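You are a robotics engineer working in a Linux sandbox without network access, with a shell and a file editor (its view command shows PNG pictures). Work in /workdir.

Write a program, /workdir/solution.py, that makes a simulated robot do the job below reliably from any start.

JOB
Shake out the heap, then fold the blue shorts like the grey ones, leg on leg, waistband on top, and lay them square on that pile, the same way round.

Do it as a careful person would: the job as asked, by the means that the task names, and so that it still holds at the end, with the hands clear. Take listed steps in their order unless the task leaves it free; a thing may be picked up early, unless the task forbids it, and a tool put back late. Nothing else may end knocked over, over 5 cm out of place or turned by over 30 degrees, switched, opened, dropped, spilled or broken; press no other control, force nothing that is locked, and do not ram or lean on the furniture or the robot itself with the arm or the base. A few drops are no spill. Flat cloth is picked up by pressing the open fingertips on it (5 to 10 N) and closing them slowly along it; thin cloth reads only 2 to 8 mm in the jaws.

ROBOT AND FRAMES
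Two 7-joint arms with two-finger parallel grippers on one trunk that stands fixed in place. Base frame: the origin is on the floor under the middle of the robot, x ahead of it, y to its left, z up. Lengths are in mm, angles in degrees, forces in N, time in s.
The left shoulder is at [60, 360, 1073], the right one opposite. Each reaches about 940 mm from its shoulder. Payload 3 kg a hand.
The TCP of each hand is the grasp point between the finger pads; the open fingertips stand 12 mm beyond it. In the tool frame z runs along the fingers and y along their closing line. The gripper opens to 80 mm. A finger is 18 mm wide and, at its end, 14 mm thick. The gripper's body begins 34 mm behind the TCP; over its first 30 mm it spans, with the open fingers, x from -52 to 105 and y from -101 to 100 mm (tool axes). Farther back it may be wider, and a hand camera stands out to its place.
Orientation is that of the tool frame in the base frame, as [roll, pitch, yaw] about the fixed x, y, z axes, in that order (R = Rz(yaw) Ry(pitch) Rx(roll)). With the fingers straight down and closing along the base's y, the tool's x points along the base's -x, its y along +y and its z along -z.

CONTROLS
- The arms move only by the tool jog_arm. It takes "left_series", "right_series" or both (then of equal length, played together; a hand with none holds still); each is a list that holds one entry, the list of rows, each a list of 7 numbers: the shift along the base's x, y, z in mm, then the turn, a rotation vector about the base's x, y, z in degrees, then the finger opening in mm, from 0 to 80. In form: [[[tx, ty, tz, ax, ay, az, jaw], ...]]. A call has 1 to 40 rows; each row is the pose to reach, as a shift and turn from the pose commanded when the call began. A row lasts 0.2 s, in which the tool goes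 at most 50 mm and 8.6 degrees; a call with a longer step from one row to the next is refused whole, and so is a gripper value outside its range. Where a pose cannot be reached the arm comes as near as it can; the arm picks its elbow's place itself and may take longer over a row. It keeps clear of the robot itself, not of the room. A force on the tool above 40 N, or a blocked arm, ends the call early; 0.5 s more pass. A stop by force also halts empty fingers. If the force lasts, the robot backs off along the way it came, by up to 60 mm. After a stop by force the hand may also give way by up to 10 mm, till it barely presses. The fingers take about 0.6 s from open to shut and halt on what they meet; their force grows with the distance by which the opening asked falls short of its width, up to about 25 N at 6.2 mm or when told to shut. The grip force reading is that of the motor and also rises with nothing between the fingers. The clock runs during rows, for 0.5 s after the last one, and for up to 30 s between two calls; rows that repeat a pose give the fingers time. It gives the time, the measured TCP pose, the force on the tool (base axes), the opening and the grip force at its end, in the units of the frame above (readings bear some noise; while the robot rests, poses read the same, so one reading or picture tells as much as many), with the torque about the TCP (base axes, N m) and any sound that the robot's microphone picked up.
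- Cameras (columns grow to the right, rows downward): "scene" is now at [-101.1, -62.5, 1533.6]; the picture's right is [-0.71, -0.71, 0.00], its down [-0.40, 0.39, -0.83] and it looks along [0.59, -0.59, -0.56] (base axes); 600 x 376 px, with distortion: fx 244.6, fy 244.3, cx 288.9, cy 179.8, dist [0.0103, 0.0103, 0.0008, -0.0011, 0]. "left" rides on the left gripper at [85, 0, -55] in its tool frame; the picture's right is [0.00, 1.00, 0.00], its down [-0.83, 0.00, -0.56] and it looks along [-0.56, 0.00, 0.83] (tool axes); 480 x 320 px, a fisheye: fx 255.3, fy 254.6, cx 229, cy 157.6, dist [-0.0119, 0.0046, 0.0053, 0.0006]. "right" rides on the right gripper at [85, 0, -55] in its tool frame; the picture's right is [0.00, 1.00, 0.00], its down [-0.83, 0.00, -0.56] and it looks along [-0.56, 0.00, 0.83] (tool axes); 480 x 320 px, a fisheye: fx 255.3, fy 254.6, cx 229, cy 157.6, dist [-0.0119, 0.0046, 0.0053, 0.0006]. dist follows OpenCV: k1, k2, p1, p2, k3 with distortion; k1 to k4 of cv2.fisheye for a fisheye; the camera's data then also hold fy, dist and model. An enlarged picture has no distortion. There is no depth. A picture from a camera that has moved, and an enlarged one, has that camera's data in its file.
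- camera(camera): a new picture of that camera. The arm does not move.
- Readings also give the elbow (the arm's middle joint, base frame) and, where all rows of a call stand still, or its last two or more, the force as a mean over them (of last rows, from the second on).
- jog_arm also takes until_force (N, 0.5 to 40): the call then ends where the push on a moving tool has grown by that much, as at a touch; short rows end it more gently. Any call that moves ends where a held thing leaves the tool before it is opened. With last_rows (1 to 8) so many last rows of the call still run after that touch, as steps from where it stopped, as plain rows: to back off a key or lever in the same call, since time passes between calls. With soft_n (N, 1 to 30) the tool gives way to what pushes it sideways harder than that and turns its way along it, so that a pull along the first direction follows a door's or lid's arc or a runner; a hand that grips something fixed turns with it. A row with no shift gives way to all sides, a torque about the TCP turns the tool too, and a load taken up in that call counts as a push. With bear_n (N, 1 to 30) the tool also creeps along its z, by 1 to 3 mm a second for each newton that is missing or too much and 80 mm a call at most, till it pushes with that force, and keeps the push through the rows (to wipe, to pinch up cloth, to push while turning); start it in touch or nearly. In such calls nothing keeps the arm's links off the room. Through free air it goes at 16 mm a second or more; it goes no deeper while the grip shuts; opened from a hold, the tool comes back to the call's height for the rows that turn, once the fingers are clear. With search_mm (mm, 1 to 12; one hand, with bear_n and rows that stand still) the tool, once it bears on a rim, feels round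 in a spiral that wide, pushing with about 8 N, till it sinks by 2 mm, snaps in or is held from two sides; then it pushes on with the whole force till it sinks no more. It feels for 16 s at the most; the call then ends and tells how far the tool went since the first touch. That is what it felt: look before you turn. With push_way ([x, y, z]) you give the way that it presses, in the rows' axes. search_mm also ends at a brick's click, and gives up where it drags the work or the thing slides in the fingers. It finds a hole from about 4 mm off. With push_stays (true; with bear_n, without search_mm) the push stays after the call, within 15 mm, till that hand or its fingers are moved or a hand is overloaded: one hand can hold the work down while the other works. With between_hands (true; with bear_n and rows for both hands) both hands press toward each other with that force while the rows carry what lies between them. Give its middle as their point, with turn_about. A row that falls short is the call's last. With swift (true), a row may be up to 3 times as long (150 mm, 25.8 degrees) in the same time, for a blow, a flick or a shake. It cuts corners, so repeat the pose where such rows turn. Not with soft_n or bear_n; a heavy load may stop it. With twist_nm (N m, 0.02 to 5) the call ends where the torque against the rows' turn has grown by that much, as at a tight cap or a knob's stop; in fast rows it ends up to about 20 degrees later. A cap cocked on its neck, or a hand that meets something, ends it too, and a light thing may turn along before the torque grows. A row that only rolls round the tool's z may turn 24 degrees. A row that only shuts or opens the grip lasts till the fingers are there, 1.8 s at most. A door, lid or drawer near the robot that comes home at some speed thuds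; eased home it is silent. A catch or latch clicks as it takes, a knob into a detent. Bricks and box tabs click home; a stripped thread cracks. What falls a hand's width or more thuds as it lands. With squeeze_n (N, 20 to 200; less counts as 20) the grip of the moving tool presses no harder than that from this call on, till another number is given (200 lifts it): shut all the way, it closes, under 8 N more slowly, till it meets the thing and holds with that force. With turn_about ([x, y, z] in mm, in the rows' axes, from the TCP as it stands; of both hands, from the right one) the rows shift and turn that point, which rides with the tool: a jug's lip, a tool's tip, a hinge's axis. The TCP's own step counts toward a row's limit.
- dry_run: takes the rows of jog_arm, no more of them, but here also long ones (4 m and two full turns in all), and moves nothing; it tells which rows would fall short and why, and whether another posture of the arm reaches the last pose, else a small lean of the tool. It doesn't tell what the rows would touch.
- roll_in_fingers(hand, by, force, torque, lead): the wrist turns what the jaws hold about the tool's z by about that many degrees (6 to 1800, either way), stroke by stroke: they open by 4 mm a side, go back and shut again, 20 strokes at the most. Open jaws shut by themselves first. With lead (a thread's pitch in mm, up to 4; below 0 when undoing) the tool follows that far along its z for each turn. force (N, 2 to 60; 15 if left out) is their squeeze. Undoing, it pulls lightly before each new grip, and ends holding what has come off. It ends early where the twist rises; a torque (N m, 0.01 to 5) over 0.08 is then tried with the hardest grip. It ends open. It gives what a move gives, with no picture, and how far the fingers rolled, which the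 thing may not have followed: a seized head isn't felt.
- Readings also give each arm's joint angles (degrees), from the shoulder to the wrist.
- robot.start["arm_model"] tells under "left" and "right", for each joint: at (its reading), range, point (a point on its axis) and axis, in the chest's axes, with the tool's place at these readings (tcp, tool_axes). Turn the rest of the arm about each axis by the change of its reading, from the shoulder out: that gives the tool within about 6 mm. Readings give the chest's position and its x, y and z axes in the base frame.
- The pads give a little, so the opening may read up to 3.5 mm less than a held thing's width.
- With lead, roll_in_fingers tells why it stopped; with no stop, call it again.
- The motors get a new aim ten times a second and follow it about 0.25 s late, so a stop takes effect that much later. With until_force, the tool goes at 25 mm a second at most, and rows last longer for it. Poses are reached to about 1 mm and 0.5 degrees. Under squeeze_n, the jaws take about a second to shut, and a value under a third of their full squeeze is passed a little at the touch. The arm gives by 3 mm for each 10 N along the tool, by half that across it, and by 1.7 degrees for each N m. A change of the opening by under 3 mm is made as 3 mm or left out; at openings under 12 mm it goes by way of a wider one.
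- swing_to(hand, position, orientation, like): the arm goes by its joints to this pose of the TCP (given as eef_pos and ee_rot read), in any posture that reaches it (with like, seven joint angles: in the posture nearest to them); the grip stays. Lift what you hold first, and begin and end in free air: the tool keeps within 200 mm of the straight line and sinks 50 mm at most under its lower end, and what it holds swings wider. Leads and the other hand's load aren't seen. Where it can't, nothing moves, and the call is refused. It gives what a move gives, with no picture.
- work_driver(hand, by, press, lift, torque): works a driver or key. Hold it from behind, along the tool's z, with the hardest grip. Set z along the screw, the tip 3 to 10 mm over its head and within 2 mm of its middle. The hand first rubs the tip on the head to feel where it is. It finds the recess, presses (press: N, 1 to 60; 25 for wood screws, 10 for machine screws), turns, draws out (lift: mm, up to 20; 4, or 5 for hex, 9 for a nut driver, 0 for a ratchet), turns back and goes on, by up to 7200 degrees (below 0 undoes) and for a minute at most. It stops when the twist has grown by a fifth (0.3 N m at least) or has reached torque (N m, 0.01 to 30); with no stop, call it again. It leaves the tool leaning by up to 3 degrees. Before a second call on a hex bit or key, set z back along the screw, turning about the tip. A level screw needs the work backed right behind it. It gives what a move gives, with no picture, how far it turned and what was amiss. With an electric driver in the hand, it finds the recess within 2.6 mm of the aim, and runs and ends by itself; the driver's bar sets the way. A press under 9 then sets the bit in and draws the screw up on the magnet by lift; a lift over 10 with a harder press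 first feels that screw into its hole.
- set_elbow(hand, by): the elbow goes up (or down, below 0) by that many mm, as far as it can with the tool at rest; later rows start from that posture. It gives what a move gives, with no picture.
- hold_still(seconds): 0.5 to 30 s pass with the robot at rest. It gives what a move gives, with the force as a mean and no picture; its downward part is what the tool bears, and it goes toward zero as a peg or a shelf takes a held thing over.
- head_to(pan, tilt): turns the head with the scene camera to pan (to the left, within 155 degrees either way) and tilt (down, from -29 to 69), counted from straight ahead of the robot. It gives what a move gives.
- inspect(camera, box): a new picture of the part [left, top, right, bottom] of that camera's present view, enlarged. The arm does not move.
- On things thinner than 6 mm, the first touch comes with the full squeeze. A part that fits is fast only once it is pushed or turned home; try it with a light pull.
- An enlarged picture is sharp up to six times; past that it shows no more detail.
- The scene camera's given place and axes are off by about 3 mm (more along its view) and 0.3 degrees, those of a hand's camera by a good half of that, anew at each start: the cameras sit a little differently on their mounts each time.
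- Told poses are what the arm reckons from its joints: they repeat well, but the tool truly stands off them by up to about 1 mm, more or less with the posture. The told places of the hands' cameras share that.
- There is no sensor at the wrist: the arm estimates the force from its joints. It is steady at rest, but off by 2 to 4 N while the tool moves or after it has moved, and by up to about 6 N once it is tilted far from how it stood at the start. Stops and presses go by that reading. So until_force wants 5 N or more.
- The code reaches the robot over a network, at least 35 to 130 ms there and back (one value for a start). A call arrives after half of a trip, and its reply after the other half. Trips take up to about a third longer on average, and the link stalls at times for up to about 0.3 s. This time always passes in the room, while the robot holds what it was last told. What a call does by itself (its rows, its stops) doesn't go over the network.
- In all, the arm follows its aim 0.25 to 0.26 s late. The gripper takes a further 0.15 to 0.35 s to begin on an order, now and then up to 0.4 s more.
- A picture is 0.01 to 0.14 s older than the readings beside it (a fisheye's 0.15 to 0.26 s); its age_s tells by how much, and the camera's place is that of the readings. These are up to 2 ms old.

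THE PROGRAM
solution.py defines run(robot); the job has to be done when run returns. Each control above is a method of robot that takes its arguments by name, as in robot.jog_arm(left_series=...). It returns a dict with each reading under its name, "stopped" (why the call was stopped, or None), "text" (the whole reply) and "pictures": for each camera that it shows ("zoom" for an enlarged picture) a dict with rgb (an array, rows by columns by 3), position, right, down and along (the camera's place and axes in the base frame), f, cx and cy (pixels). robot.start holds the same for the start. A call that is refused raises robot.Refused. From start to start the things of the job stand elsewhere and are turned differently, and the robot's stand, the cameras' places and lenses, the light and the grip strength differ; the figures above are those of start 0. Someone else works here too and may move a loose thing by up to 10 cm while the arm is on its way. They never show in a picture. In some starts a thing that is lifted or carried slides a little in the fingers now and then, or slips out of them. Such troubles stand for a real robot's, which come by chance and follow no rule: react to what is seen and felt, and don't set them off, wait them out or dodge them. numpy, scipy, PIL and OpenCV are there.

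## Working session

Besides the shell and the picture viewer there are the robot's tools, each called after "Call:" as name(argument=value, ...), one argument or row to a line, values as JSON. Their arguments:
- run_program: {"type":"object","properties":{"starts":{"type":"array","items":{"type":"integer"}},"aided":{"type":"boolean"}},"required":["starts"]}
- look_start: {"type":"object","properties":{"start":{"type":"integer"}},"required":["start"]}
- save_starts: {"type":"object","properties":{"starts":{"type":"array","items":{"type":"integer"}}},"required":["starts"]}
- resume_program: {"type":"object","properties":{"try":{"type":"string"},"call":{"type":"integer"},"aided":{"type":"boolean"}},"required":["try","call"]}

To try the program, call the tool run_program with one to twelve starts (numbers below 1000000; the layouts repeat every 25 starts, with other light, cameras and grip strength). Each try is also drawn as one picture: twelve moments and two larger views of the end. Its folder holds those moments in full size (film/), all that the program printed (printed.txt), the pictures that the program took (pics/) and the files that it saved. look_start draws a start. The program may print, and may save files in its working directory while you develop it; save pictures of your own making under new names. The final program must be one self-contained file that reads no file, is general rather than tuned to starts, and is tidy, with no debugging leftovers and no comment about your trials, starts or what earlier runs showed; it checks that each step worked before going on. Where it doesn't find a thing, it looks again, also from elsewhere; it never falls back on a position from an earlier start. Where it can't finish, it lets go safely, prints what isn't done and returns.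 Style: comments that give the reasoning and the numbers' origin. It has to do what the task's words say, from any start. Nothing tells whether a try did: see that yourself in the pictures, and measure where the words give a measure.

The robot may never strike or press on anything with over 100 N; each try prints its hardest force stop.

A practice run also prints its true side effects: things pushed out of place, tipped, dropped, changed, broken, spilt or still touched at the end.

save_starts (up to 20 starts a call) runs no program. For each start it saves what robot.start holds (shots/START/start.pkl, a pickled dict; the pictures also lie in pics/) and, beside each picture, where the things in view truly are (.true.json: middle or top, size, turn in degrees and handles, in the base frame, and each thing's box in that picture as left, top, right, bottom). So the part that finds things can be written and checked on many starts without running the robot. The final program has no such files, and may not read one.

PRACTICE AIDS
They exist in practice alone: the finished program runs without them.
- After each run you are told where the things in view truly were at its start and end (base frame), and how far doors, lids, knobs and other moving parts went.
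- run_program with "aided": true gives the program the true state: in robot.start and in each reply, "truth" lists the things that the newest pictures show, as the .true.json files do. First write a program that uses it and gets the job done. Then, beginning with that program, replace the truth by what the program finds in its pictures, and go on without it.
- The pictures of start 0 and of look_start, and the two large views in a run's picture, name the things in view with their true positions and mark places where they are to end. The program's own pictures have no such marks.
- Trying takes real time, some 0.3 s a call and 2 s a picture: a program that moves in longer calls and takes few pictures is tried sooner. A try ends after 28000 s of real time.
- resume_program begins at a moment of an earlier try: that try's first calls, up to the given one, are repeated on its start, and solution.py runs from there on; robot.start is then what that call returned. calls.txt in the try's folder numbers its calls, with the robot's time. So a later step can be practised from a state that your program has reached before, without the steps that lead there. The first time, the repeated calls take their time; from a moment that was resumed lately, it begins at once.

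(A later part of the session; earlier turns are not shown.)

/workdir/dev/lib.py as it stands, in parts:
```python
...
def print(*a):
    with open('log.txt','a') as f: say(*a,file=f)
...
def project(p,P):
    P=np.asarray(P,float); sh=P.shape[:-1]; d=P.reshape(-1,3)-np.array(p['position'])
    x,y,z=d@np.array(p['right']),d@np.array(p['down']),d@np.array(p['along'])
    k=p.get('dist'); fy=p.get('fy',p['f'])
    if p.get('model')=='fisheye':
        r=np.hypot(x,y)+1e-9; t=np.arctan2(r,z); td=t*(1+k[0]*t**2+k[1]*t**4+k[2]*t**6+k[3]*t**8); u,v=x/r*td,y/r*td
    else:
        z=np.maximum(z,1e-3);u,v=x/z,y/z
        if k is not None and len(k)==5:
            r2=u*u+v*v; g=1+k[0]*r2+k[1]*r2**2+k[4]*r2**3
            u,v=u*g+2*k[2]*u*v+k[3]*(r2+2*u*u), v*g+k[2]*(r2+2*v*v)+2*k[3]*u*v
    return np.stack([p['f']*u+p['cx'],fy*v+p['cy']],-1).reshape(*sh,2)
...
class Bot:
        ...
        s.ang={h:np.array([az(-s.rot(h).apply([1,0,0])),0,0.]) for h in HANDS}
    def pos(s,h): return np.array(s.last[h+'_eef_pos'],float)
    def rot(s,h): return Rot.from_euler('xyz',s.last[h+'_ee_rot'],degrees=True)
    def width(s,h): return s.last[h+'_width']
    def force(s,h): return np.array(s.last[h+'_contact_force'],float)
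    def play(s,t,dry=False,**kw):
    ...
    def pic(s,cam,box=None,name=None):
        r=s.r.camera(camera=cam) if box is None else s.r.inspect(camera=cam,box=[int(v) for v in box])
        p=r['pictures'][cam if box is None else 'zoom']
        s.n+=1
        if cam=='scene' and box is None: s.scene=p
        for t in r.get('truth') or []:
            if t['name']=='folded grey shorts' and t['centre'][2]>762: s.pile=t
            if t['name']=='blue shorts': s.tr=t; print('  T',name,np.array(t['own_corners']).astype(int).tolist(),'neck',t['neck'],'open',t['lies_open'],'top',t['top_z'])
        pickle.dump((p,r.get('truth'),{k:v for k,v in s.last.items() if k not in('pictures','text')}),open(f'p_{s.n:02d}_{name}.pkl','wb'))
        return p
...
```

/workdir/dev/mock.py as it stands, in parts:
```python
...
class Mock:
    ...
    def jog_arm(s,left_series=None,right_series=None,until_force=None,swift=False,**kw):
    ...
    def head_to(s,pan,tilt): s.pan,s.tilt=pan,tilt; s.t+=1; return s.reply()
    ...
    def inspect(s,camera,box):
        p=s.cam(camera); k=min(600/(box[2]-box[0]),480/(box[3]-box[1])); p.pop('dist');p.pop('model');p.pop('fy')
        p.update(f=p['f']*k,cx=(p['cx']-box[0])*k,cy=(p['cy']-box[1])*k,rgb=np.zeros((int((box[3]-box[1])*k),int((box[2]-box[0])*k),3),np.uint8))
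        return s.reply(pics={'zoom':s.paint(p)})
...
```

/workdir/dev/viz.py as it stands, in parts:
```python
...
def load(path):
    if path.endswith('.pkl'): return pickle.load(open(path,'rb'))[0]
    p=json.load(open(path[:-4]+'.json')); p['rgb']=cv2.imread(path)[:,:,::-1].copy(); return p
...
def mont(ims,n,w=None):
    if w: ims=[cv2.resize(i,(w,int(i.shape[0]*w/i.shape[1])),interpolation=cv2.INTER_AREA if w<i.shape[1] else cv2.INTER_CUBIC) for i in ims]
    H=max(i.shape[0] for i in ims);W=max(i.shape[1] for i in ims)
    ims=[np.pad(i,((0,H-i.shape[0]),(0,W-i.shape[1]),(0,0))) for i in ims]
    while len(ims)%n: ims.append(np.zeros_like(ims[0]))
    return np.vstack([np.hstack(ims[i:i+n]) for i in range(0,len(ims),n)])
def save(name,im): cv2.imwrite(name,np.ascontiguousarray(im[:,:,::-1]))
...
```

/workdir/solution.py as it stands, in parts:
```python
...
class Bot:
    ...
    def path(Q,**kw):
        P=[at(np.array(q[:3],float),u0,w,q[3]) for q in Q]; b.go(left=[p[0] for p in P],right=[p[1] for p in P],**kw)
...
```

```bash
mkdir -p /workdir/dev && cd /workdir && cat > dev/main.py <<'E'
"""Shake out the blue shorts, fold them like the grey ones and lay them on that pile."""
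import cv2
import numpy as np
from scipy import ndimage as ndi
from scipy.interpolate import CubicHermiteSpline
from scipy.optimize import minimize
from scipy.spatial.transform import Rotation as Rot, Slerp

LEFT, RIGHT = HANDS = ('left', 'right')
SHOULDER = {LEFT: np.array([60, 360, 1073.]), RIGHT: np.array([60, -360, 1073.])}
OUTWARD = {LEFT: 1, RIGHT: -1}
PARK = {LEFT: [480, 280, 1000, -90, 0, 0], RIGHT: [480, -600, 1000, 90, 0, 0]}
WRIST_NEAR, WRIST_FAR = 262, 694

TABLE = 745.
TABLE_X, TABLE_Y = (405, 1185), (-1075, 100)
PILE_TOP = TABLE + 32
OUTLINE = np.array([(-131, 140), (131, 140), (131, -44), (69, -65), (66, -140), (-95, -140), (-131, -122)], float)

SEAM_DROP = 25
BAND_BITE = 20, 70
TILT = 0
DRAG_HEIGHT = 65
DRAG_BITE = 13, 46


class Trouble(Exception):
    """A step did not work; the text says how that showed."""


# ---------------------------------------------------------------- geometry

def unit(v):
    return np.asarray(v, float) / np.linalg.norm(v)


def bearing(v):
    return float(np.degrees(np.arctan2(v[1], v[0])))


def along(angle):
    return np.array([np.cos(np.radians(angle)), np.sin(np.radians(angle))])


def axes(angle):
    return np.array([along(angle), along(angle + 90)])


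def wrap(angle, period=360.):
    return (angle + period / 2) % period - period / 2


def frame(angles):
    a = np.atleast_2d(angles).astype(float)
    return (Rot.from_euler('z', a[:, :1], degrees=True) * Rot.from_euler('y', 180, degrees=True)
            * Rot.from_euler('XY', a[:, 1:] * [1, -1], degrees=True))


def wrist_distance(hand, place, fingers):
    centre = place - 207 * fingers - SHOULDER[hand]
    ahead = (centre * fingers).sum(-1)
    return np.hypot(ahead, np.linalg.norm(centre - ahead[..., None] * fingers, axis=-1) - 88)


def reachable_turns(hand, poses):
    turns, places = frame(poses[:, 3:]), poses[:, :3]
    fingers = turns.apply([0, 0, 1])
    out = (places - SHOULDER[hand]) * [1, 1, 0]
    axis = np.cross(out / np.linalg.norm(out, axis=1)[:, None], [0, 0, 1])
    way = np.where(wrist_distance(hand, places, fingers) < WRIST_NEAR, -1, 1)
    lean = (way[:, None] * np.radians(np.arange(0, 70, .25)))[..., None]
    leaned = (fingers[:, None] * np.cos(lean) + np.cross(axis, fingers)[:, None] * np.sin(lean)
              + (axis * (axis * fingers).sum(1)[:, None])[:, None] * (1 - np.cos(lean)))
    reach = wrist_distance(hand, places[:, None], leaned)
    lack = np.maximum(reach - WRIST_FAR, WRIST_NEAR - reach).clip(0) + 25 * abs(lean[..., 0]) * (reach > WRIST_FAR)
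    return Rot.from_rotvec(axis * lean[np.arange(len(poses)), lack.argmin(1)]) * turns


def side_lean(hand, spot, yaw, tip, least=0):
    place = np.array([*spot, TABLE + 14])
    sides = np.arange(least, 22.) if along(yaw) @ (place - SHOULDER[hand])[:2] > 0 else -np.arange(38.)
    fingers = frame(np.c_[np.full_like(sides, yaw), np.full_like(sides, tip), sides]).apply([0, 0, 1])
    reach = wrist_distance(hand, place, fingers)
    if reach.min() > WRIST_FAR + 12:
        raise Trouble(f'the cloth at {np.round(spot)} is out of the {hand} hand\'s reach')
    return sides[np.maximum(reach, WRIST_FAR - 2).argmin()]


# ---------------------------------------------------------------- arms

class Arms:
    def __init__(self, robot):
        self.robot, self.state = robot, robot.start
        self.jaw = {h: 0. if self.width(h) < 15 else min(80., round(self.width(h))) for h in HANDS}
        self.angles = {h: np.array([wrap(bearing(-self.turn(h).apply([1, 0, 0])) + 45 * OUTWARD[h])
                                    - 45 * OUTWARD[h], 0, 0]) for h in HANDS}

    def place(self, hand):
        return np.array(self.state[hand + '_eef_pos'], float)

    def turn(self, hand):
        return Rot.from_euler('xyz', self.state[hand + '_ee_rot'], degrees=True)

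    def width(self, hand):
        return self.state[hand + '_width']

    def holds(self, hand):
        return self.jaw[hand] == 0 and self.width(hand) > .8

    def span(self):
        return float(np.linalg.norm(self.place(LEFT) - self.place(RIGHT)))

    def check_hold(self, hands):
        for hand in hands:
            if not self.holds(hand):
                raise Trouble(f'the {hand} hand has lost the cloth')

    def play(self, tracks, **options):
        series = {}
        for hand, (places, turns, jaws) in tracks.items():
            rows = np.c_[places - self.place(hand), (turns * self.turn(hand).inv()).as_rotvec(degrees=True), jaws]
            series[hand + '_series'] = [rows.tolist()]
            self.jaw[hand] = jaws[-1]
        self.state = self.robot.jog_arm(**series, **options)
        return self.state['stopped']

    def shift(self, offsets, jaws=None, **options):
        return self.play({h: (self.place(h) + np.array(o, float), Rot.concatenate([self.turn(h)] * len(o)),
                              np.full(len(o), self.jaw[h]) if jaws is None else np.array(jaws, float))
                          for h, o in offsets.items()}, **options)

    def go(self, ways, speed=45., jaw=None):
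        fine = {}
        for hand, way in ways.items():
            knots = [np.r_[self.place(hand), self.angles[hand]]]
            for point in [way] if np.isscalar(way[0]) else way:
                knots.append(np.r_[point, knots[-1][len(point):]])
            t = np.linspace(0, len(knots) - 1, 20 * len(knots) - 19)
            poses = np.stack([np.interp(t, np.arange(len(knots)), c) for c in np.transpose(knots)], 1)
            turns = reachable_turns(hand, poses)
            start_error = (self.turn(hand) * turns[0].inv()).as_rotvec()
            fine[hand] = poses, Rot.from_rotvec(np.outer((1 - t).clip(0), start_error)) * turns
        needs = [np.maximum(np.linalg.norm(np.diff(poses[:, :3], axis=0), axis=1) / speed,
                            np.degrees((turns[1:] * turns[:-1].inv()).magnitude()) / 8.2)
                 for poses, turns in fine.values()]
        clock = np.r_[0, np.cumsum(np.max(needs, 0) + 1e-6)]
        count = int(np.ceil(clock[-1]))
        steps = np.r_[.35, .7, np.ones(count - 2), .7, .35] if count > 2 else np.ones(count)
        for part in np.array_split(np.arange(len(steps)), int(np.ceil(len(steps) / 36))):
            if part[0]:
                steps[part[0] - 1:part[0] + 1] *= 1
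        times = np.minimum(np.cumsum(steps) / steps.sum() * clock[-1], clock[-1])
        for first in range(0, len(times), 39):
            part = times[max(first - 1, 0):first + 39]
            poses = {h: np.stack([np.interp(part, clock, c) for c in fine[h][0].T], 1) for h in fine}
            stopped = self.play({h: (poses[h][:, :3], Slerp(clock, fine[h][1])(part),
                                     np.full(len(part), float(self.jaw[h] if jaw is None else jaw))) for h in fine})
            for hand in fine:
                self.angles[hand] = poses[hand][-1, 3:]
            if stopped:
                raise Trouble(stopped[:90])
            for hand in fine:
                if np.linalg.norm(poses[hand][-1, :3] - self.place(hand)) > 15:
                    raise Trouble(f'the {hand} arm fell short of {poses[hand][-1].round()}')

    def both(self, points, middle=None, span=None, speed=45.):
        middle = (self.place(LEFT)[1] + self.place(RIGHT)[1]) / 2 if middle is None else middle
        span = self.span() if span is None else span
        self.go({h: [[x, middle + OUTWARD[h] * span / 2, TABLE + z] for x, z in points] for h in HANDS}, speed)
        self.check_hold(HANDS)

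    def park(self, hands=HANDS):
        self.go({h: [[*self.place(h)[:2], max(self.place(h)[2], TABLE + 130)], PARK[h]] for h in hands}, jaw=80)

    def fingertip_height(self, hand):
        half = self.width(hand) / 2 + 14
        corners = self.turn(hand).apply([[x, y, 12] for x in (-9, 9) for y in (-half, half)])
        return self.place(hand)[2] + corners[:, 2].min() - TABLE

    def pinch(self, hand, press):
        opening = self.jaw[hand]
        for _ in range(3):
            self.shift({hand: [[0, 0, -4 * i] for i in range(1, 13)]}, until_force=5)
            touch = self.place(hand)[2]
            if self.fingertip_height(hand) < 1.2 and not self.angles[hand][1]:
                relief = .6 + .3 * max(self.state[hand + '_contact_force'][2], 0)
                stopped = self.shift({hand: [[0, 0, relief]] * 4}, [opening, 0, 0, 0], squeeze_n=30)
            else:
                stopped = self.shift({hand: [[0, 0, 0]] * 4}, [opening, 0, 0, 0], squeeze_n=30,
                                     bear_n=press, push_way=[0, 0, -1])
            if not stopped:
                break
            if self.width(hand) < 25:
                self.shift({hand: [[0, 0, 1]] * 2}, [0, 0], squeeze_n=30)
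                break
            self.shift({hand: [[0, 0, max(2, touch + 10 - self.place(hand)[2])]]}, [opening])
        return self.holds(hand)

    def take(self, grips, opening, press, ground=TABLE):
        """grips[hand] = (spot, yaw, tip, least side lean)"""
        ways = {}
        for hand, (spot, yaw, tip, least) in grips.items():
            angles = [yaw, tip, side_lean(hand, spot, yaw, tip, least)]
            ways[hand] = [[*self.place(hand)[:2], max(self.place(hand)[2], ground + 100)],
                          [*spot, ground + 110, *angles], [*spot, ground + 36, *angles]]
        self.go(ways, jaw=opening)
        return [hand for hand in grips if not self.pinch(hand, press)]

    def release(self, hands, opening=80, away=(0, 0, 100)):
        self.shift({h: [[0, 0, 0]] for h in hands}, [opening])
        self.go({h: self.place(h) + away for h in hands})

    def shake(self, hands, way=(.5, 0, .85)):
        offsets = [np.multiply(way, a) for a in (40, 40, -40, -40, 40, 40, 0, 0)]
        self.shift({h: offsets for h in hands}, swift=True)
        self.check_hold(hands)

    def tighten(self, most, ease):
        self.shift({h: [[0, OUTWARD[h] * 5 * i, 0] for i in range(1, most // 10 + 1)] for h in HANDS}, until_force=6)
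        taut = self.span()
        self.check_hold(HANDS)
        self.shift({h: [[0, -OUTWARD[h] * ease, 0]] for h in HANDS})
        return taut

    def hold_up(self, x, middle, height, span):
        gap = (self.place(LEFT) - self.place(RIGHT))[:2]
        span = min(span, np.linalg.norm(gap) - 10)
        self.go({h: [[*(self.place(h)[:2] - OUTWARD[h] * .03 * gap), max(self.place(h)[2], TABLE + 130)],
                     [x, middle + OUTWARD[h] * span / 2, TABLE + height,
                      self.angles[h][0] + wrap(90 - bearing(gap)), 0, max(self.angles[h][2], 0)]] for h in HANDS})
        self.check_hold(HANDS)


# ---------------------------------------------------------------- eyes

def project(picture, points):
    offset = np.asarray(points, float) - picture['position']
    x, y, z = (offset @ np.array(picture[k]) for k in ('right', 'down', 'along'))
    k = picture.get('dist')
    if picture.get('model') == 'fisheye':
        radius = np.hypot(x, y) + 1e-9
        angle = np.arctan2(radius, z)
        scale = angle * np.polyval([*k[::-1], 1], angle ** 2) / radius
        u, v = x * scale, y * scale
    else:
        u, v = x / np.maximum(z, 1e-3), y / np.maximum(z, 1e-3)
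        if k is not None and len(k) == 5:
            r2 = u * u + v * v
            gain = np.polyval([k[4], k[1], k[0], 1], r2)
            u, v = (u * gain + 2 * k[2] * u * v + k[3] * (r2 + 2 * u * u),
                    v * gain + k[2] * (r2 + 2 * v * v) + 2 * k[3] * u * v)
    return np.stack([picture['f'] * u + picture['cx'], picture.get('fy', picture['f']) * v + picture['cy']], -1)


def blueness(picture, points):
    pixels = np.clip(project(picture, points), -1e4, 1e4).astype(np.float32)
    rgb = cv2.GaussianBlur(picture['rgb'].astype(np.float32), (0, 0), .8) + 3
    return cv2.remap(np.log(rgb[..., 2] / rgb[..., 0]), pixels[..., 0], pixels[..., 1], cv2.INTER_LINEAR,
                     borderValue=np.nan)


def plane(xs, ys, z, step=2.):
    x, y = np.meshgrid(np.arange(*xs, step), np.arange(*ys, step), indexing='ij')
    return np.stack([x, y, np.full_like(x, z)], -1)


def largest(mask):
    labels, count = ndi.label(ndi.binary_opening(mask))
    if not count:
        return labels > 0
    return ndi.binary_fill_holes(labels == 1 + np.bincount(labels.ravel())[1:].argmax())


def tip_of(points, way, inset):
    reach = points @ way
    tip = points[reach > reach.max() - 6].mean(0)
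    inward = unit(points[np.linalg.norm(points - tip, axis=1) < 60].mean(0) - tip)
    return tip + inset * inward, bearing(-inward)


def far_corners(points):
    heading = 0.
    for depth in 120, 70, 70:
        ahead = points @ along(heading)
        far = points[ahead > ahead.max() - depth]
        left, right = (far[(far @ along(heading + turn)).argmax()] for turn in (35, -35))
        heading = np.clip(wrap(bearing(left - right) - 90), -35, 35)
    return left, right


def outline_contrast(score, corner, step, pose):
    edges = np.roll(OUTLINE, -1, 0) - OUTLINE
    total = 0.
    for start, edge in zip(OUTLINE, edges):
        normal = unit([edge[1], -edge[0]])
        line = start + np.arange(2, np.linalg.norm(edge), 4)[:, None] * unit(edge)
        for depth in np.arange(-11, 12, 2):
            cells = ((line + depth * normal) @ axes(pose[2]) + pose[:2] - corner) / step
            total += np.sign(depth) * ndi.map_coordinates(score, cells.T, order=1).sum()
    return total / (6 * np.linalg.norm(edges, axis=1).sum() / 4)


def fit_outline(score, grid, headings):
    """Pose (x, y, heading) of the folded outline in a map that is 1 on the garment and 0 beside it."""
    corner, step = grid[0, 0, :2], grid[1, 0, 0] - grid[0, 0, 0]
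    coarse, best = score[::2, ::2].astype(np.float32), (-np.inf,)
    half = int(215 / step / 2)
    for heading in headings:
        shape = np.zeros((2 * half + 1,) * 2, np.uint8)
        cv2.fillPoly(shape, [np.round((OUTLINE @ axes(heading))[:, ::-1] / step / 2 + half).astype(np.int32)], 1)
        rim = ndi.binary_dilation(shape, iterations=5) & ~shape.astype(bool)
        match = cv2.filter2D(coarse, -1, shape / shape.sum() - rim / rim.sum(), borderType=cv2.BORDER_CONSTANT)
        cell = np.unravel_index(match.argmax(), match.shape)
        best = max(best, (match[cell], *(corner + 2 * step * np.array(cell)), heading))
    start = np.array(best[1:])
    fine = minimize(lambda pose: -outline_contrast(score, corner, step, pose), start, method='Nelder-Mead',
                    options=dict(initial_simplex=np.vstack([start, start + np.diag([5, 5, 2])]), xatol=.2, fatol=1e-3))
    return fine.x, -fine.fun


class Eyes:
    def __init__(self, robot, arms):
        self.robot, self.arms = robot, arms
        self.scene = robot.start['pictures'].get('scene')
        self.grey = {}

    def turn_head(self, pan, tilt=42):
        self.arms.state = self.robot.head_to(pan=pan, tilt=tilt)
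        self.scene = self.robot.camera(camera='scene')['pictures']['scene']
        if 'scene' not in self.grey:
            colour = blueness(self.scene, plane(TABLE_X, TABLE_Y, TABLE, 4))
            wood = np.nanpercentile(colour, 30)
            self.grey['scene'] = np.median(colour[(colour > wood + .45) & (colour < wood + .9)])

    def zoom(self, points):
        pixels = project(self.scene, points.reshape(-1, 3))
        box = np.clip([pixels.min(0), pixels.max(0)], 0, self.scene['rgb'].shape[1::-1])
        return self.robot.inspect(camera='scene', box=box.astype(int).ravel().tolist())['pictures']['zoom']

    def blue(self, grid):
        mask = largest(blueness(self.zoom(grid), grid) > self.grey['scene'] + .22)
        if mask.sum() < 500:
            raise Trouble('the blue shorts are not in view')
        return mask

    def on_table(self, height=3, xs=(TABLE_X[0] + 2, 1000), ys=(-650, 160)):
        grid = plane(xs, ys, TABLE + height)
        return grid[self.blue(grid)][:, :2]

    def hanging(self, top, across, half_width):
        """Outline of cloth that hangs from the point top: rows of (offset along across, drop)."""
        drop, offset = np.meshgrid(np.arange(0, top[2] - TABLE + 60, 3), np.arange(-half_width, half_width, 3.),
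                                   indexing='ij')
        mask = self.blue(top + offset[..., None] * [*across, 0] - drop[..., None] * [0, 0, 1])
        return np.c_[offset[mask], drop[mask]]

    def from_above(self, spot, height):
        yaw = bearing(spot - SHOULDER[RIGHT][:2]) + 180
        camera = frame([yaw, 0, -24]).apply([85, 0, -55])[0]
        lifted = [*self.arms.place(RIGHT)[:2], max(self.arms.place(RIGHT)[2], TABLE + 150)]
        self.arms.go({RIGHT: [lifted, [*(np.r_[spot, TABLE + 440] - camera), yaw, 0, -24]]}, jaw=80)
        picture = self.robot.camera(camera=RIGHT)['pictures'][RIGHT]
        grid = plane((max(spot[0] - 300, TABLE_X[0] - 20), spot[0] + 300), (spot[1] - 330, spot[1] + 330), height)
        return grid, blueness(picture, grid)

    def pile(self):
        for spot in np.array([[620., -740], [620, -450], [800, -700]]):
            for _ in range(3):
                grid, colour = self.from_above(spot, PILE_TOP)
                wood = np.nanpercentile(colour, 30)
                colour = np.nan_to_num(colour, nan=wood) - wood
                score = np.clip(colour / .55, 0, 1) * (ndi.uniform_filter(colour > 1.05, 25, float) < .8)
                pose, contrast = fit_outline(score, grid, range(-180, 180, 4))
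                if contrast < .4:
                    break
                if np.linalg.norm(pose[:2] - spot) < 60:
                    self.grey[RIGHT] = wood + np.median(colour[np.linalg.norm(grid[..., :2] - pose[:2], axis=-1) < 90])
                    print(f'pile at {pose.round(1)}, contrast {contrast:.2f}')
                    return pose
                spot = pose[:2]
        raise Trouble('the grey pile is not to be seen')

    def folded(self, spot, height):
        grid, colour = self.from_above(np.array(spot, float), height)
        mask = largest(colour > self.grey[RIGHT] + .22)
        if mask.sum() < 500:
            raise Trouble('the blue shorts are not in view')
        pose, _ = fit_outline(mask.astype(float), grid, range(-32, 33, 4))
        return pose, grid[mask][:, :2]


# ---------------------------------------------------------------- shaking out

def take_tip(arms, eyes, hand, way):
    for inset in 25, 40, 55:
        spot, yaw = tip_of(eyes.on_table(), np.array(way), inset)
        yaw = wrap(yaw, 180) if way[0] else wrap(yaw - 90) + 90 * (-1 if hand == LEFT else 1) + (0 if hand == RIGHT else 0)
        if not arms.take({hand: (spot, yaw, 0, 0)}, 70, 6):
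            return
        arms.release([hand], away=(0, 0, 150))
    raise Trouble('a corner of the shorts could not be pinched')


def take_heap(arms, eyes):
    for height in 65, 0, 0:
        arms.park()
        grid = plane((TABLE_X[0] + 2, 1100), (-700, 160), TABLE + (45 if height else 8))
        mask = eyes.blue(grid)
        depth = ndi.distance_transform_edt(mask)
        spot = grid[depth > .8 * depth.max()][:, :2].mean(0)
        if height:
            arms.go({RIGHT: [*spot, TABLE + 155, 0, 0, 0]})
            arms.go({RIGHT: [*spot, TABLE + height]}, 25)
            arms.shift({RIGHT: [[0, 0, 0]]}, [0], squeeze_n=30)
        else:
            arms.take({RIGHT: (spot, 0, 0, 0)}, 80, 6)
        if arms.holds(RIGHT):
            return
        arms.release([RIGHT])
    raise Trouble('the heap could not be gripped')


def hang(arms, eyes, y, height):
    arms.go({RIGHT: [arms.place(RIGHT) + [0, 0, 150], [570, y, TABLE + height, 90, 0, 0]]})
    arms.shake([RIGHT], (0, 0, 1))
    top = arms.place(RIGHT)
    across = along(bearing(top - eyes.scene['position']) + 90)
    length = min(eyes.hanging(top, across, 250)[:, 1].max(), height)
    print(f'hanging from one hand: {length:.0f} mm long')
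    return length


def find_two_corners(arms, eyes):
    take_heap(arms, eyes)
    length = hang(arms, eyes, -20, 535)
    for _ in range(3):
        arms.go({RIGHT: [[570, arms.place(RIGHT)[1], TABLE + length - 30], [570, -430, TABLE + 70]]}, 35)
        arms.release([RIGHT], away=(0, 0, 120))
        take_tip(arms, eyes, RIGHT, (0, 1))
        length = hang(arms, eyes, 50, 705)
        if length > 560:
            arms.go({RIGHT: [[570, 50, TABLE + length - 50], [570, -530, TABLE + 240]]}, 35)
            return take_tip(arms, eyes, LEFT, (0, 1))
    raise Trouble('the shorts do not hang out to their length')


def hold_by_hems(arms, eyes, ease):
    for _ in range(3):
        arms.hold_up(*((480, -210, 475) if ease < 10 else (520, -200, 505)), 470)
        taut = arms.tighten(260, ease)
        arms.shake(HANDS)
        outline = eyes.hanging((arms.place(LEFT) + arms.place(RIGHT)) / 2, (0, 1), 400)
        bottom = np.ptp(outline[outline[:, 1] > outline[:, 1].max() - 100, 0])
        print(f'two corners held: {taut:.0f} mm apart, {bottom:.0f} mm wide at the bottom')
        if taut < 480:
            break
        if bottom > 245 and taut > 550:
            return taut
        arms.both([(410, 470), (440, 420), (820, 55)], 80 - arms.span() / 2, speed=35)
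        spot, _ = tip_of(eyes.on_table(), np.array([-1, 0]), 0)
        hand = min(HANDS, key=lambda h: abs(arms.place(h)[1] - spot[1]))
        arms.release([hand])
        take_tip(arms, eyes, hand, (-1, 0))
        ease = 45
    raise Trouble('the two hems could not be found')


def edge_grips(left, right, inset):
    across = unit(left - right)
    heading = wrap(bearing(across) - 90)
    return {hand: (corner - inset * along(heading) - OUTWARD[hand] * 18 * across,
                   heading - 90 * OUTWARD[hand], 4 * OUTWARD[hand], 0)
            for hand, corner in ((LEFT, left), (RIGHT, right))}


def take_far_corners(arms, eyes, least_width, height=3):
    for deeper in 0, 10, 20:
        left, right = far_corners(eyes.on_table(height))
        width = np.linalg.norm(left - right)
        print(f'far corners {left} {right}: {width:.0f} mm apart')
        if width < least_width:
            raise Trouble(f'the far edge is only {width:.0f} mm wide')
        if not arms.take(edge_grips(left, right, 20 + deeper), 70, 10):
            return width
        arms.release(HANDS)
        arms.park()
    raise Trouble('the corners could not be pinched')


def lay_open(arms, x_end, z_end, middle):
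    arms.both([(800, 480), (770, 390), (600, 310), (x_end + 20, 120), (x_end, z_end)], middle, speed=35)


def shake_out(arms, eyes):
    find_two_corners(arms, eyes)
    for _ in range(3):
        taut = hold_by_hems(arms, eyes, 5 if _ == 0 else 45)
        arms.both([(650, 500)], span=taut - 90)
        lay_open(arms, 400, 60, 85 - arms.span() / 2)
        arms.release(HANDS)
        arms.park()
        width = take_far_corners(arms, eyes, 220)
        arms.hold_up(480, -190, 525, 300)
        taut = arms.tighten(90, 3)
        arms.shake(HANDS)
        print(f'waistband held: {taut:.0f} mm between the hands')
        lay_open(arms, 355, 45, -190)
        eyes.on_table()
        if 340 < width < 400 and 315 < taut < 365:
            return
        arms.both([(320, 45)])
        arms.release(HANDS)
        arms.park()
        take_far_corners(arms, eyes, 380)
    raise Trouble('the waistband does not come out straight')


# ---------------------------------------------------------------- folding

def fold_leg_on_leg(arms, eyes):
    arms.both([(330, 200), (315, 279)], -115, speed=35)
    arms.both([(412, 256), (484, 228), (579, 160), (657, 75), (685, 28)], speed=30)
    arms.release(HANDS, 50, (20, 0, 90))
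    for deeper in 0, 10, 20:
        arms.park()
        points = eyes.on_table(5)
        left, right = far_corners(points)
        across = unit(left - right)
        heading = wrap(bearing(across) - 90)
        print(f'waistband lies {np.linalg.norm(left - right):.0f} mm wide at {left} {right}')
        ahead, aside = axes(heading) @ (points - (left + right) / 2).T
        reach = aside[abs(ahead + SEAM_DROP) < 6].max() - 13 - deeper
        middle = (left + right) / 2 - SEAM_DROP * along(heading)
        if not arms.take({RIGHT: (middle + reach * across, heading, 0, 0)}, 50, 6):
            break
        arms.release([RIGHT])
    else:
        raise Trouble('the side seam could not be pinched')
    arc = [[*(middle + reach * np.cos(t) * across - 70 * np.sin(t) * along(heading)), TABLE + 36 + 115 * np.sin(t),
            heading, -20 * t / np.pi, 0] for t in np.linspace(0, np.pi, 9)]
    arms.go({RIGHT: arc}, 30)
    arms.check_hold([RIGHT])
    arms.release([RIGHT], 40, (*(-30 * across), 90))
    arms.park([RIGHT])


def take_folded_band(arms, eyes):
    inset, opening = BAND_BITE
    for deeper in 0, 8, 16:
        fold, ends = far_corners(eyes.on_table(8))
        width = np.linalg.norm(fold - ends)
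        print(f'folded waistband: {width:.0f} mm wide at {fold} {ends}')
        if not 150 < width < 230:
            raise Trouble(f'the folded waistband is {width:.0f} mm wide')
        grips = edge_grips(fold, ends, inset + deeper)
        if not any(arms.take({hand: (*grips[hand][:3], 15)}, opening, 10) for hand in (RIGHT, LEFT)):
            return
        arms.release(HANDS, 60)
        arms.park()
    raise Trouble('the folded waistband could not be pinched')


def fold_across(arms, eyes):
    end = np.array([700, -70.])

    def carry(points, span, speed=45):
        arms.go({h: [[end[0] + x, end[1] - (h == RIGHT) * span * np.cos(np.radians(tilt)),
                      TABLE + z + (h == RIGHT) * span * np.sin(np.radians(tilt)), -90 * OUTWARD[h], 0, 15]
                     for x, z, tilt in points] for h in HANDS}, speed)
        arms.check_hold(HANDS)

    arms.go({h: arms.place(h) + [-30, 0, 115] for h in HANDS})
    carry([(-180, 525, 0)], np.linalg.norm((arms.place(LEFT) - arms.place(RIGHT))[:2]) - 4)
    span = arms.tighten(40, 3) - 6
    print(f'folded waistband held: {span:.0f} mm between the hands')
    if TILT:
        carry([(-180, 525, TILT)], span)
    arms.shake(HANDS)
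    carry([(85, 490, TILT)], span)
    eyes.hanging((arms.place(LEFT) + arms.place(RIGHT)) / 2, (0, 1), 300)
    carry([(80, 440, TILT), (35, 380, TILT), (-130, 300, TILT / 2), (-335, 250, 0)], span, 30)
    eyes.robot.camera(camera=RIGHT)
    carry([(-245, 230, 0), (-180, 205, 0), (-95, 145, 0), (-25, 70, 0), (0, 28, 0)], span, 25)
    arms.release(HANDS, 50, (20, 0, 90))
    arms.park([LEFT])
    return end + [-110, -125]


def misfit(points, pose):
    local = (points - pose[:2]) @ axes(pose[2]).T
    low, high = np.percentile(local, [.1, 99.9], axis=0)
    return np.r_[OUTLINE.min(0) - low, high - OUTLINE.max(0)]


def drag_onto_pile(arms, eyes, spot):
    pile = eyes.pile()
    pose, points = eyes.folded(spot, TABLE + 10)
    print(f'folded shorts at {pose.round(1)}, edges out by {misfit(points, pose).round()} (near, right, far, left)')
    eyes.turn_head(-40)
    eyes.zoom(plane((pile[0] - 220, pile[0] + 220), (pile[1] - 220, pile[1] + 320), PILE_TOP))
    local = (points - pose[:2]) @ axes(pose[2]).T
    inset, opening = DRAG_BITE
    grip = np.array([-10, local[abs(local[:, 0] + 10) < 6, 1].min() + inset])
    if arms.take({RIGHT: (pose[:2] + grip @ axes(pose[2]), pose[2], -4, 0)}, opening, 10):
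        raise Trouble('the folded shorts could not be pinched')
    arm = grip - [-20, 13]
    hitch = np.linalg.norm(arm) + 10300 / np.linalg.norm(arm)
    first, last = pose[2] + bearing(arm), pile[2] + bearing(arm)
    goal = pile[:2] + grip @ axes(pile[2])
    ends = [arms.place(RIGHT)[:2] - hitch * along(first), goal - (hitch + 30) * along(last)]
    length = np.linalg.norm(ends[1] - ends[0])
    curve = CubicHermiteSpline([0, 1], ends, [length * along(first), length * along(last)])
    way = []
    for t in np.linspace(0, 1, 17):
        turn = wrap(bearing(curve(t, 1)) - first)
        way.append([*(curve(t) + hitch * along(first + turn)), TABLE + DRAG_HEIGHT, pose[2] + turn, 0, 0])
    view = plane((pile[0] - 220, pile[0] + 220), (pile[1] - 220, pile[1] + 500), PILE_TOP)
    arms.go({RIGHT: way[:10]}, 20)
    eyes.zoom(view)
    arms.go({RIGHT: way[10:] + [[*goal, PILE_TOP + 30]]}, 20)
    arms.check_hold([RIGHT])
    eyes.zoom(view)
    arms.release([RIGHT], opening, (*(20 * along(last)), 110))
    pose, points = eyes.folded(pile[:2], PILE_TOP + 8)
    print(f'on the pile: off by {(pose - pile).round(1)}, edges out by {misfit(points, pile).round()}')
    arms.go({RIGHT: [560, -280, 1050, 90, 0, 0]})
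    eyes.zoom(view)


def put_down(arms):
    if all(arms.holds(h) for h in HANDS):
        arms.shift({LEFT: [[0, 0, 0]]}, [80])
    for hand in sorted(HANDS, key=arms.holds):
        if arms.holds(hand):
            arms.go({hand: [arms.place(hand) + [0, 0, 100], [560, -100, TABLE + 680, -90 * OUTWARD[hand], 0, 0],
                            [640, -140, TABLE + 500], [640, -200, TABLE + 110]]})
            arms.release([hand])
        arms.park([hand])


def run(robot):
    arms = Arms(robot)
    eyes = Eyes(robot, arms)
    eyes.turn_head(-15)
    for _ in range(ATTEMPTS):
        try:
            shake_out(arms, eyes)
            fold_leg_on_leg(arms, eyes)
            take_folded_band(arms, eyes)
            drag_onto_pile(arms, eyes, fold_across(arms, eyes))
            return
        except Trouble as trouble:
            print('trouble:', trouble)
            put_down(arms)
ATTEMPTS = 3
E
```

```text
(no output)
```

```bash
cd /workdir && python3 - <<'E'
s=open('dev/main.py').read()
def rep(a,b):
    global s
    assert s.count(a)==1,(s.count(a),a); s=s.replace(a,b)
rep("""        for part in np.array_split(np.arange(len(steps)), int(np.ceil(len(steps) / 36))):
            if part[0]:
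                steps[part[0] - 1:part[0] + 1] *= 1
""","")
rep("""        yaw = wrap(yaw, 180) if way[0] else wrap(yaw - 90) + 90 * (-1 if hand == LEFT else 1) + (0 if hand == RIGHT else 0)
        if not arms.take({hand: (spot, yaw, 0, 0)}, 70, 6):""","""        usual = 0 if way[0] else -90 * OUTWARD[hand]
        if not arms.take({hand: (spot, usual + wrap(yaw - usual, 180), 0, 0)}, 70, 6):""")
rep("sides = np.arange(least, 22.) if along(yaw)","sides = np.arange(least, 22.) if least or along(yaw)")
rep("""        arms.park()
        grid = plane((TABLE_X[0] + 2, 1100)""","""        arms.go({LEFT: PARK[LEFT], RIGHT: [*PARK[RIGHT][:3], 0, 0, 0]}, jaw=80)
        grid = plane((TABLE_X[0] + 2, 1100)""")
rep("""def lay_open(arms, x_end, z_end, middle):
    arms.both([(800, 480), (770, 390), (600, 310), (x_end + 20, 120), (x_end, z_end)], middle, speed=35)""","""def lay_open(arms, x_end, z_end, middle, span=None):
    arms.both([(800, 480), (770, 390), (600, 310), (x_end + 20, 120), (x_end, z_end)], middle, span, 35)""")
rep("""        arms.both([(650, 500)], span=taut - 90)
        lay_open(arms, 400, 60, 85 - arms.span() / 2)""","""        lay_open(arms, 400, 60, 85 - (taut - 90) / 2, taut - 90)""")
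rep("""    arc = [[*(middle + reach * np.cos(t) * across - 70""","""    arc = [[*(middle + (14 + (reach - 14) * np.cos(t)) * across - 70""")
rep("except Trouble as trouble:","except (Trouble, robot.Refused) as trouble:")
open('dev/main.py','w').write(s)
E
cat > dev/dbg.py <<'E'

# ======== development only ========
import pickle, sys, traceback
say=print
def print(*a):
    with open('log.txt','a') as f: say('>>',*a,file=f)
STARTS=[[406.2, -61.5, 1049.9], [408.1, -45.8, 1061.4], [476.6, -90.1, 1088.6], [562.7, -110.7, 1084.5], [483.6, -37.3, 1034.5], [483.5, -41.5, 1038.7], [475.7, -94.2, 1099.5], [479.3, -76.1, 1055.6], [404.7, -69.0, 1103.1], [611.4, -23.6, 1104.3], [408.8, -42.5, 1080.4], [575.0, -26.4, 1088.9], [409.0, -35.7, 1072.2], [544.6, -108.3, 1058.4], [408.5, -35.0, 1077.1], [482.6, -53.7, 1022.6], [485.3, -21.9, 1040.3], [405.0, -66.5, 1072.8], [484.5, -17.2, 1054.9], [481.8, -59.6, 1045.1], [637.4, -12.4, 1057.3], [481.2, -61.3, 1031.3], [405.5, -64.6, 1095.6], [407.2, -52.3, 1054.6], [582.8, -116.1, 1016.2]]
class Stop(BaseException): pass
class Spy:
    def __init__(s,r): s.r=r; s.start=r.start; s.Refused=r.Refused; s.n=0; s.k=0; s.last=r.start
    def __getattr__(s,name):
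        def call(**kw):
            f=sys._getframe(1); job=[]; meth=[]
            while f and f.f_code.co_name!='run':
                n=f.f_code.co_name
                if n[0]!='<': (meth if 'self' in f.f_locals else job).append(n)
                f=f.f_back
            job=[j for j in job if j not in('carry',)]
            tag=(job[0] if job else 'run'); m=meth[-1] if meth else name
            gate(tag,m,s.last['t'])
            r=getattr(s.r,name)(**kw); s.k+=1
            with open('log.txt','a') as o:
                if 'left_eef_pos' in r and name not in('camera','inspect'):
                    s.last=r
                    say(s.k,r['t'],tag,meth[0] if 'pinch' not in meth and meth and 0 else ('pinch' if 'pinch' in meth else m),*[f"{h[0]}:{np.round(r[h+'_eef_pos']).astype(int).tolist()} F{np.round(r[h+'_contact_force']).astype(int).tolist()} w{r[h+'_width']}" for h in HANDS if h+'_series' in kw or name!='jog_arm'],
                        *[f"J{h[0]}{np.round(r[h+'_joint angles']).astype(int).tolist()}" for h in HANDS if abs(r[h+'_joint angles'][2])>45],(r['stopped'] or '')[15:75],file=o)
                if name in('camera','inspect'):
                    p=r['pictures'][kw['camera'] if name=='camera' else 'zoom']; s.n+=1; nm=f"{tag}{'R' if kw['camera']=='right' else 'L' if kw['camera']=='left' else ''}".replace('_','')
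                    pickle.dump((p,r.get('truth'),{k:v for k,v in s.last.items() if k not in('pictures','text')}),open(f'p_{s.n:02d}_{nm}.pkl','wb'))
                    t=[t for t in r.get('truth') or [] if t['name']=='blue shorts']
                    say(s.k,'  PIC',s.n,nm,*[(np.array(t['own_corners']).astype(int).tolist(),'neck',t['neck'],'open',t['lies_open'],'top',t['top_z']) for t in t],file=o)
            return r
        return call
_run=run
def run(robot):
    k=int(np.argmin([np.linalg.norm(np.array(robot.start['left_eef_pos'])-q) for q in STARTS]))
    v=variant(k); globals().update(v); print('variant',k,v); spy=Spy(robot)
    try: _run(spy)
    except Stop as e: print('STOP',e)
    except Exception: print('CRASH',traceback.format_exc()); say('CRASH',traceback.format_exc()[-300:])
    say('t',spy.last['t'],[l[3:70].strip() for l in open('log.txt') if l.startswith(('>> trouble','>> STOP','>> on the pile'))])
E
cat > dev/v17.py <<'E'
def variant(k):
    k%=12
    return dict(SEAM_DROP=[25,60][k%2],TILT=[0,12][k//2%2],BAND_BITE=[(20,70),(26,80)][(k//4+k)%2],DRAG_HEIGHT=[65,95,65][k//4],DRAG_BITE=[(13,46),(13,46),(28,80)][k//4])
def gate(tag,m,t):
    if tag=='take_heap' and t>70: raise Stop('restart')
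    if tag=='hold_by_hems' and t>200: raise Stop('third round')
E
cat dev/main.py dev/dbg.py dev/v17.py > solution.py
cat > /tmp/c.py <<'E'
import sys; sys.path.insert(0,'/workdir/dev')
import viz, pickle, numpy as np, cv2, time
from main import *
p=pickle.load(open('runs/004_start0/p_pile.pkl','rb')); p=p[0] if isinstance(p,tuple) else p
ims=[]
for p,spot in [(p,(620,-700))]+[(pickle.load(open(f'shots/{k}/start.pkl','rb'))['pictures']['right'],(620,-740)) for k in(0,3,4)]:
    t=time.time()
    grid = plane((max(spot[0] - 300, TABLE_X[0] - 20), spot[0] + 300), (spot[1] - 330, spot[1] + 330), PILE_TOP); colour=blueness(p,grid)
    wood = np.nanpercentile(colour, 30)
    colour = np.nan_to_num(colour, nan=wood) - wood
    score = np.clip(colour / .55, 0, 1) * (ndi.uniform_filter(colour > 1.05, 25, float) < .8)
    pose, contrast = fit_outline(score, grid, range(-180, 180, 4)); print(pose,contrast,time.time()-t)
    uv=project(p,grid).astype(np.float32); im=cv2.remap(p['rgb'],uv[...,0],uv[...,1],1); im=cv2.resize(im,None,fx=2,fy=2)
    cv2.polylines(im,[np.round((OUTLINE@axes(pose[2])+pose[:2]-grid[0,0,:2])[:,::-1]).astype(np.int32)],True,(255,0,0)); ims.append(im[::-1,::-1])
viz.save('v1.png',viz.mont(ims,2))
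E
python3 /tmp/c.py
```

```text
[ 618.65354295 -710.3396813     6.03854947] 0.6155876577500503 0.24588656425476074
[ 601.13862225 -699.90498112    5.62207171] 0.5359725377576818 0.2193310260772705
[ 608.39259739 -701.58309665   -1.56500536] 0.4575512327052311 0.230438232421875
[ 636.18037459 -677.53964386   -0.80985952] 0.4451641409797396 0.22287321090698242
```

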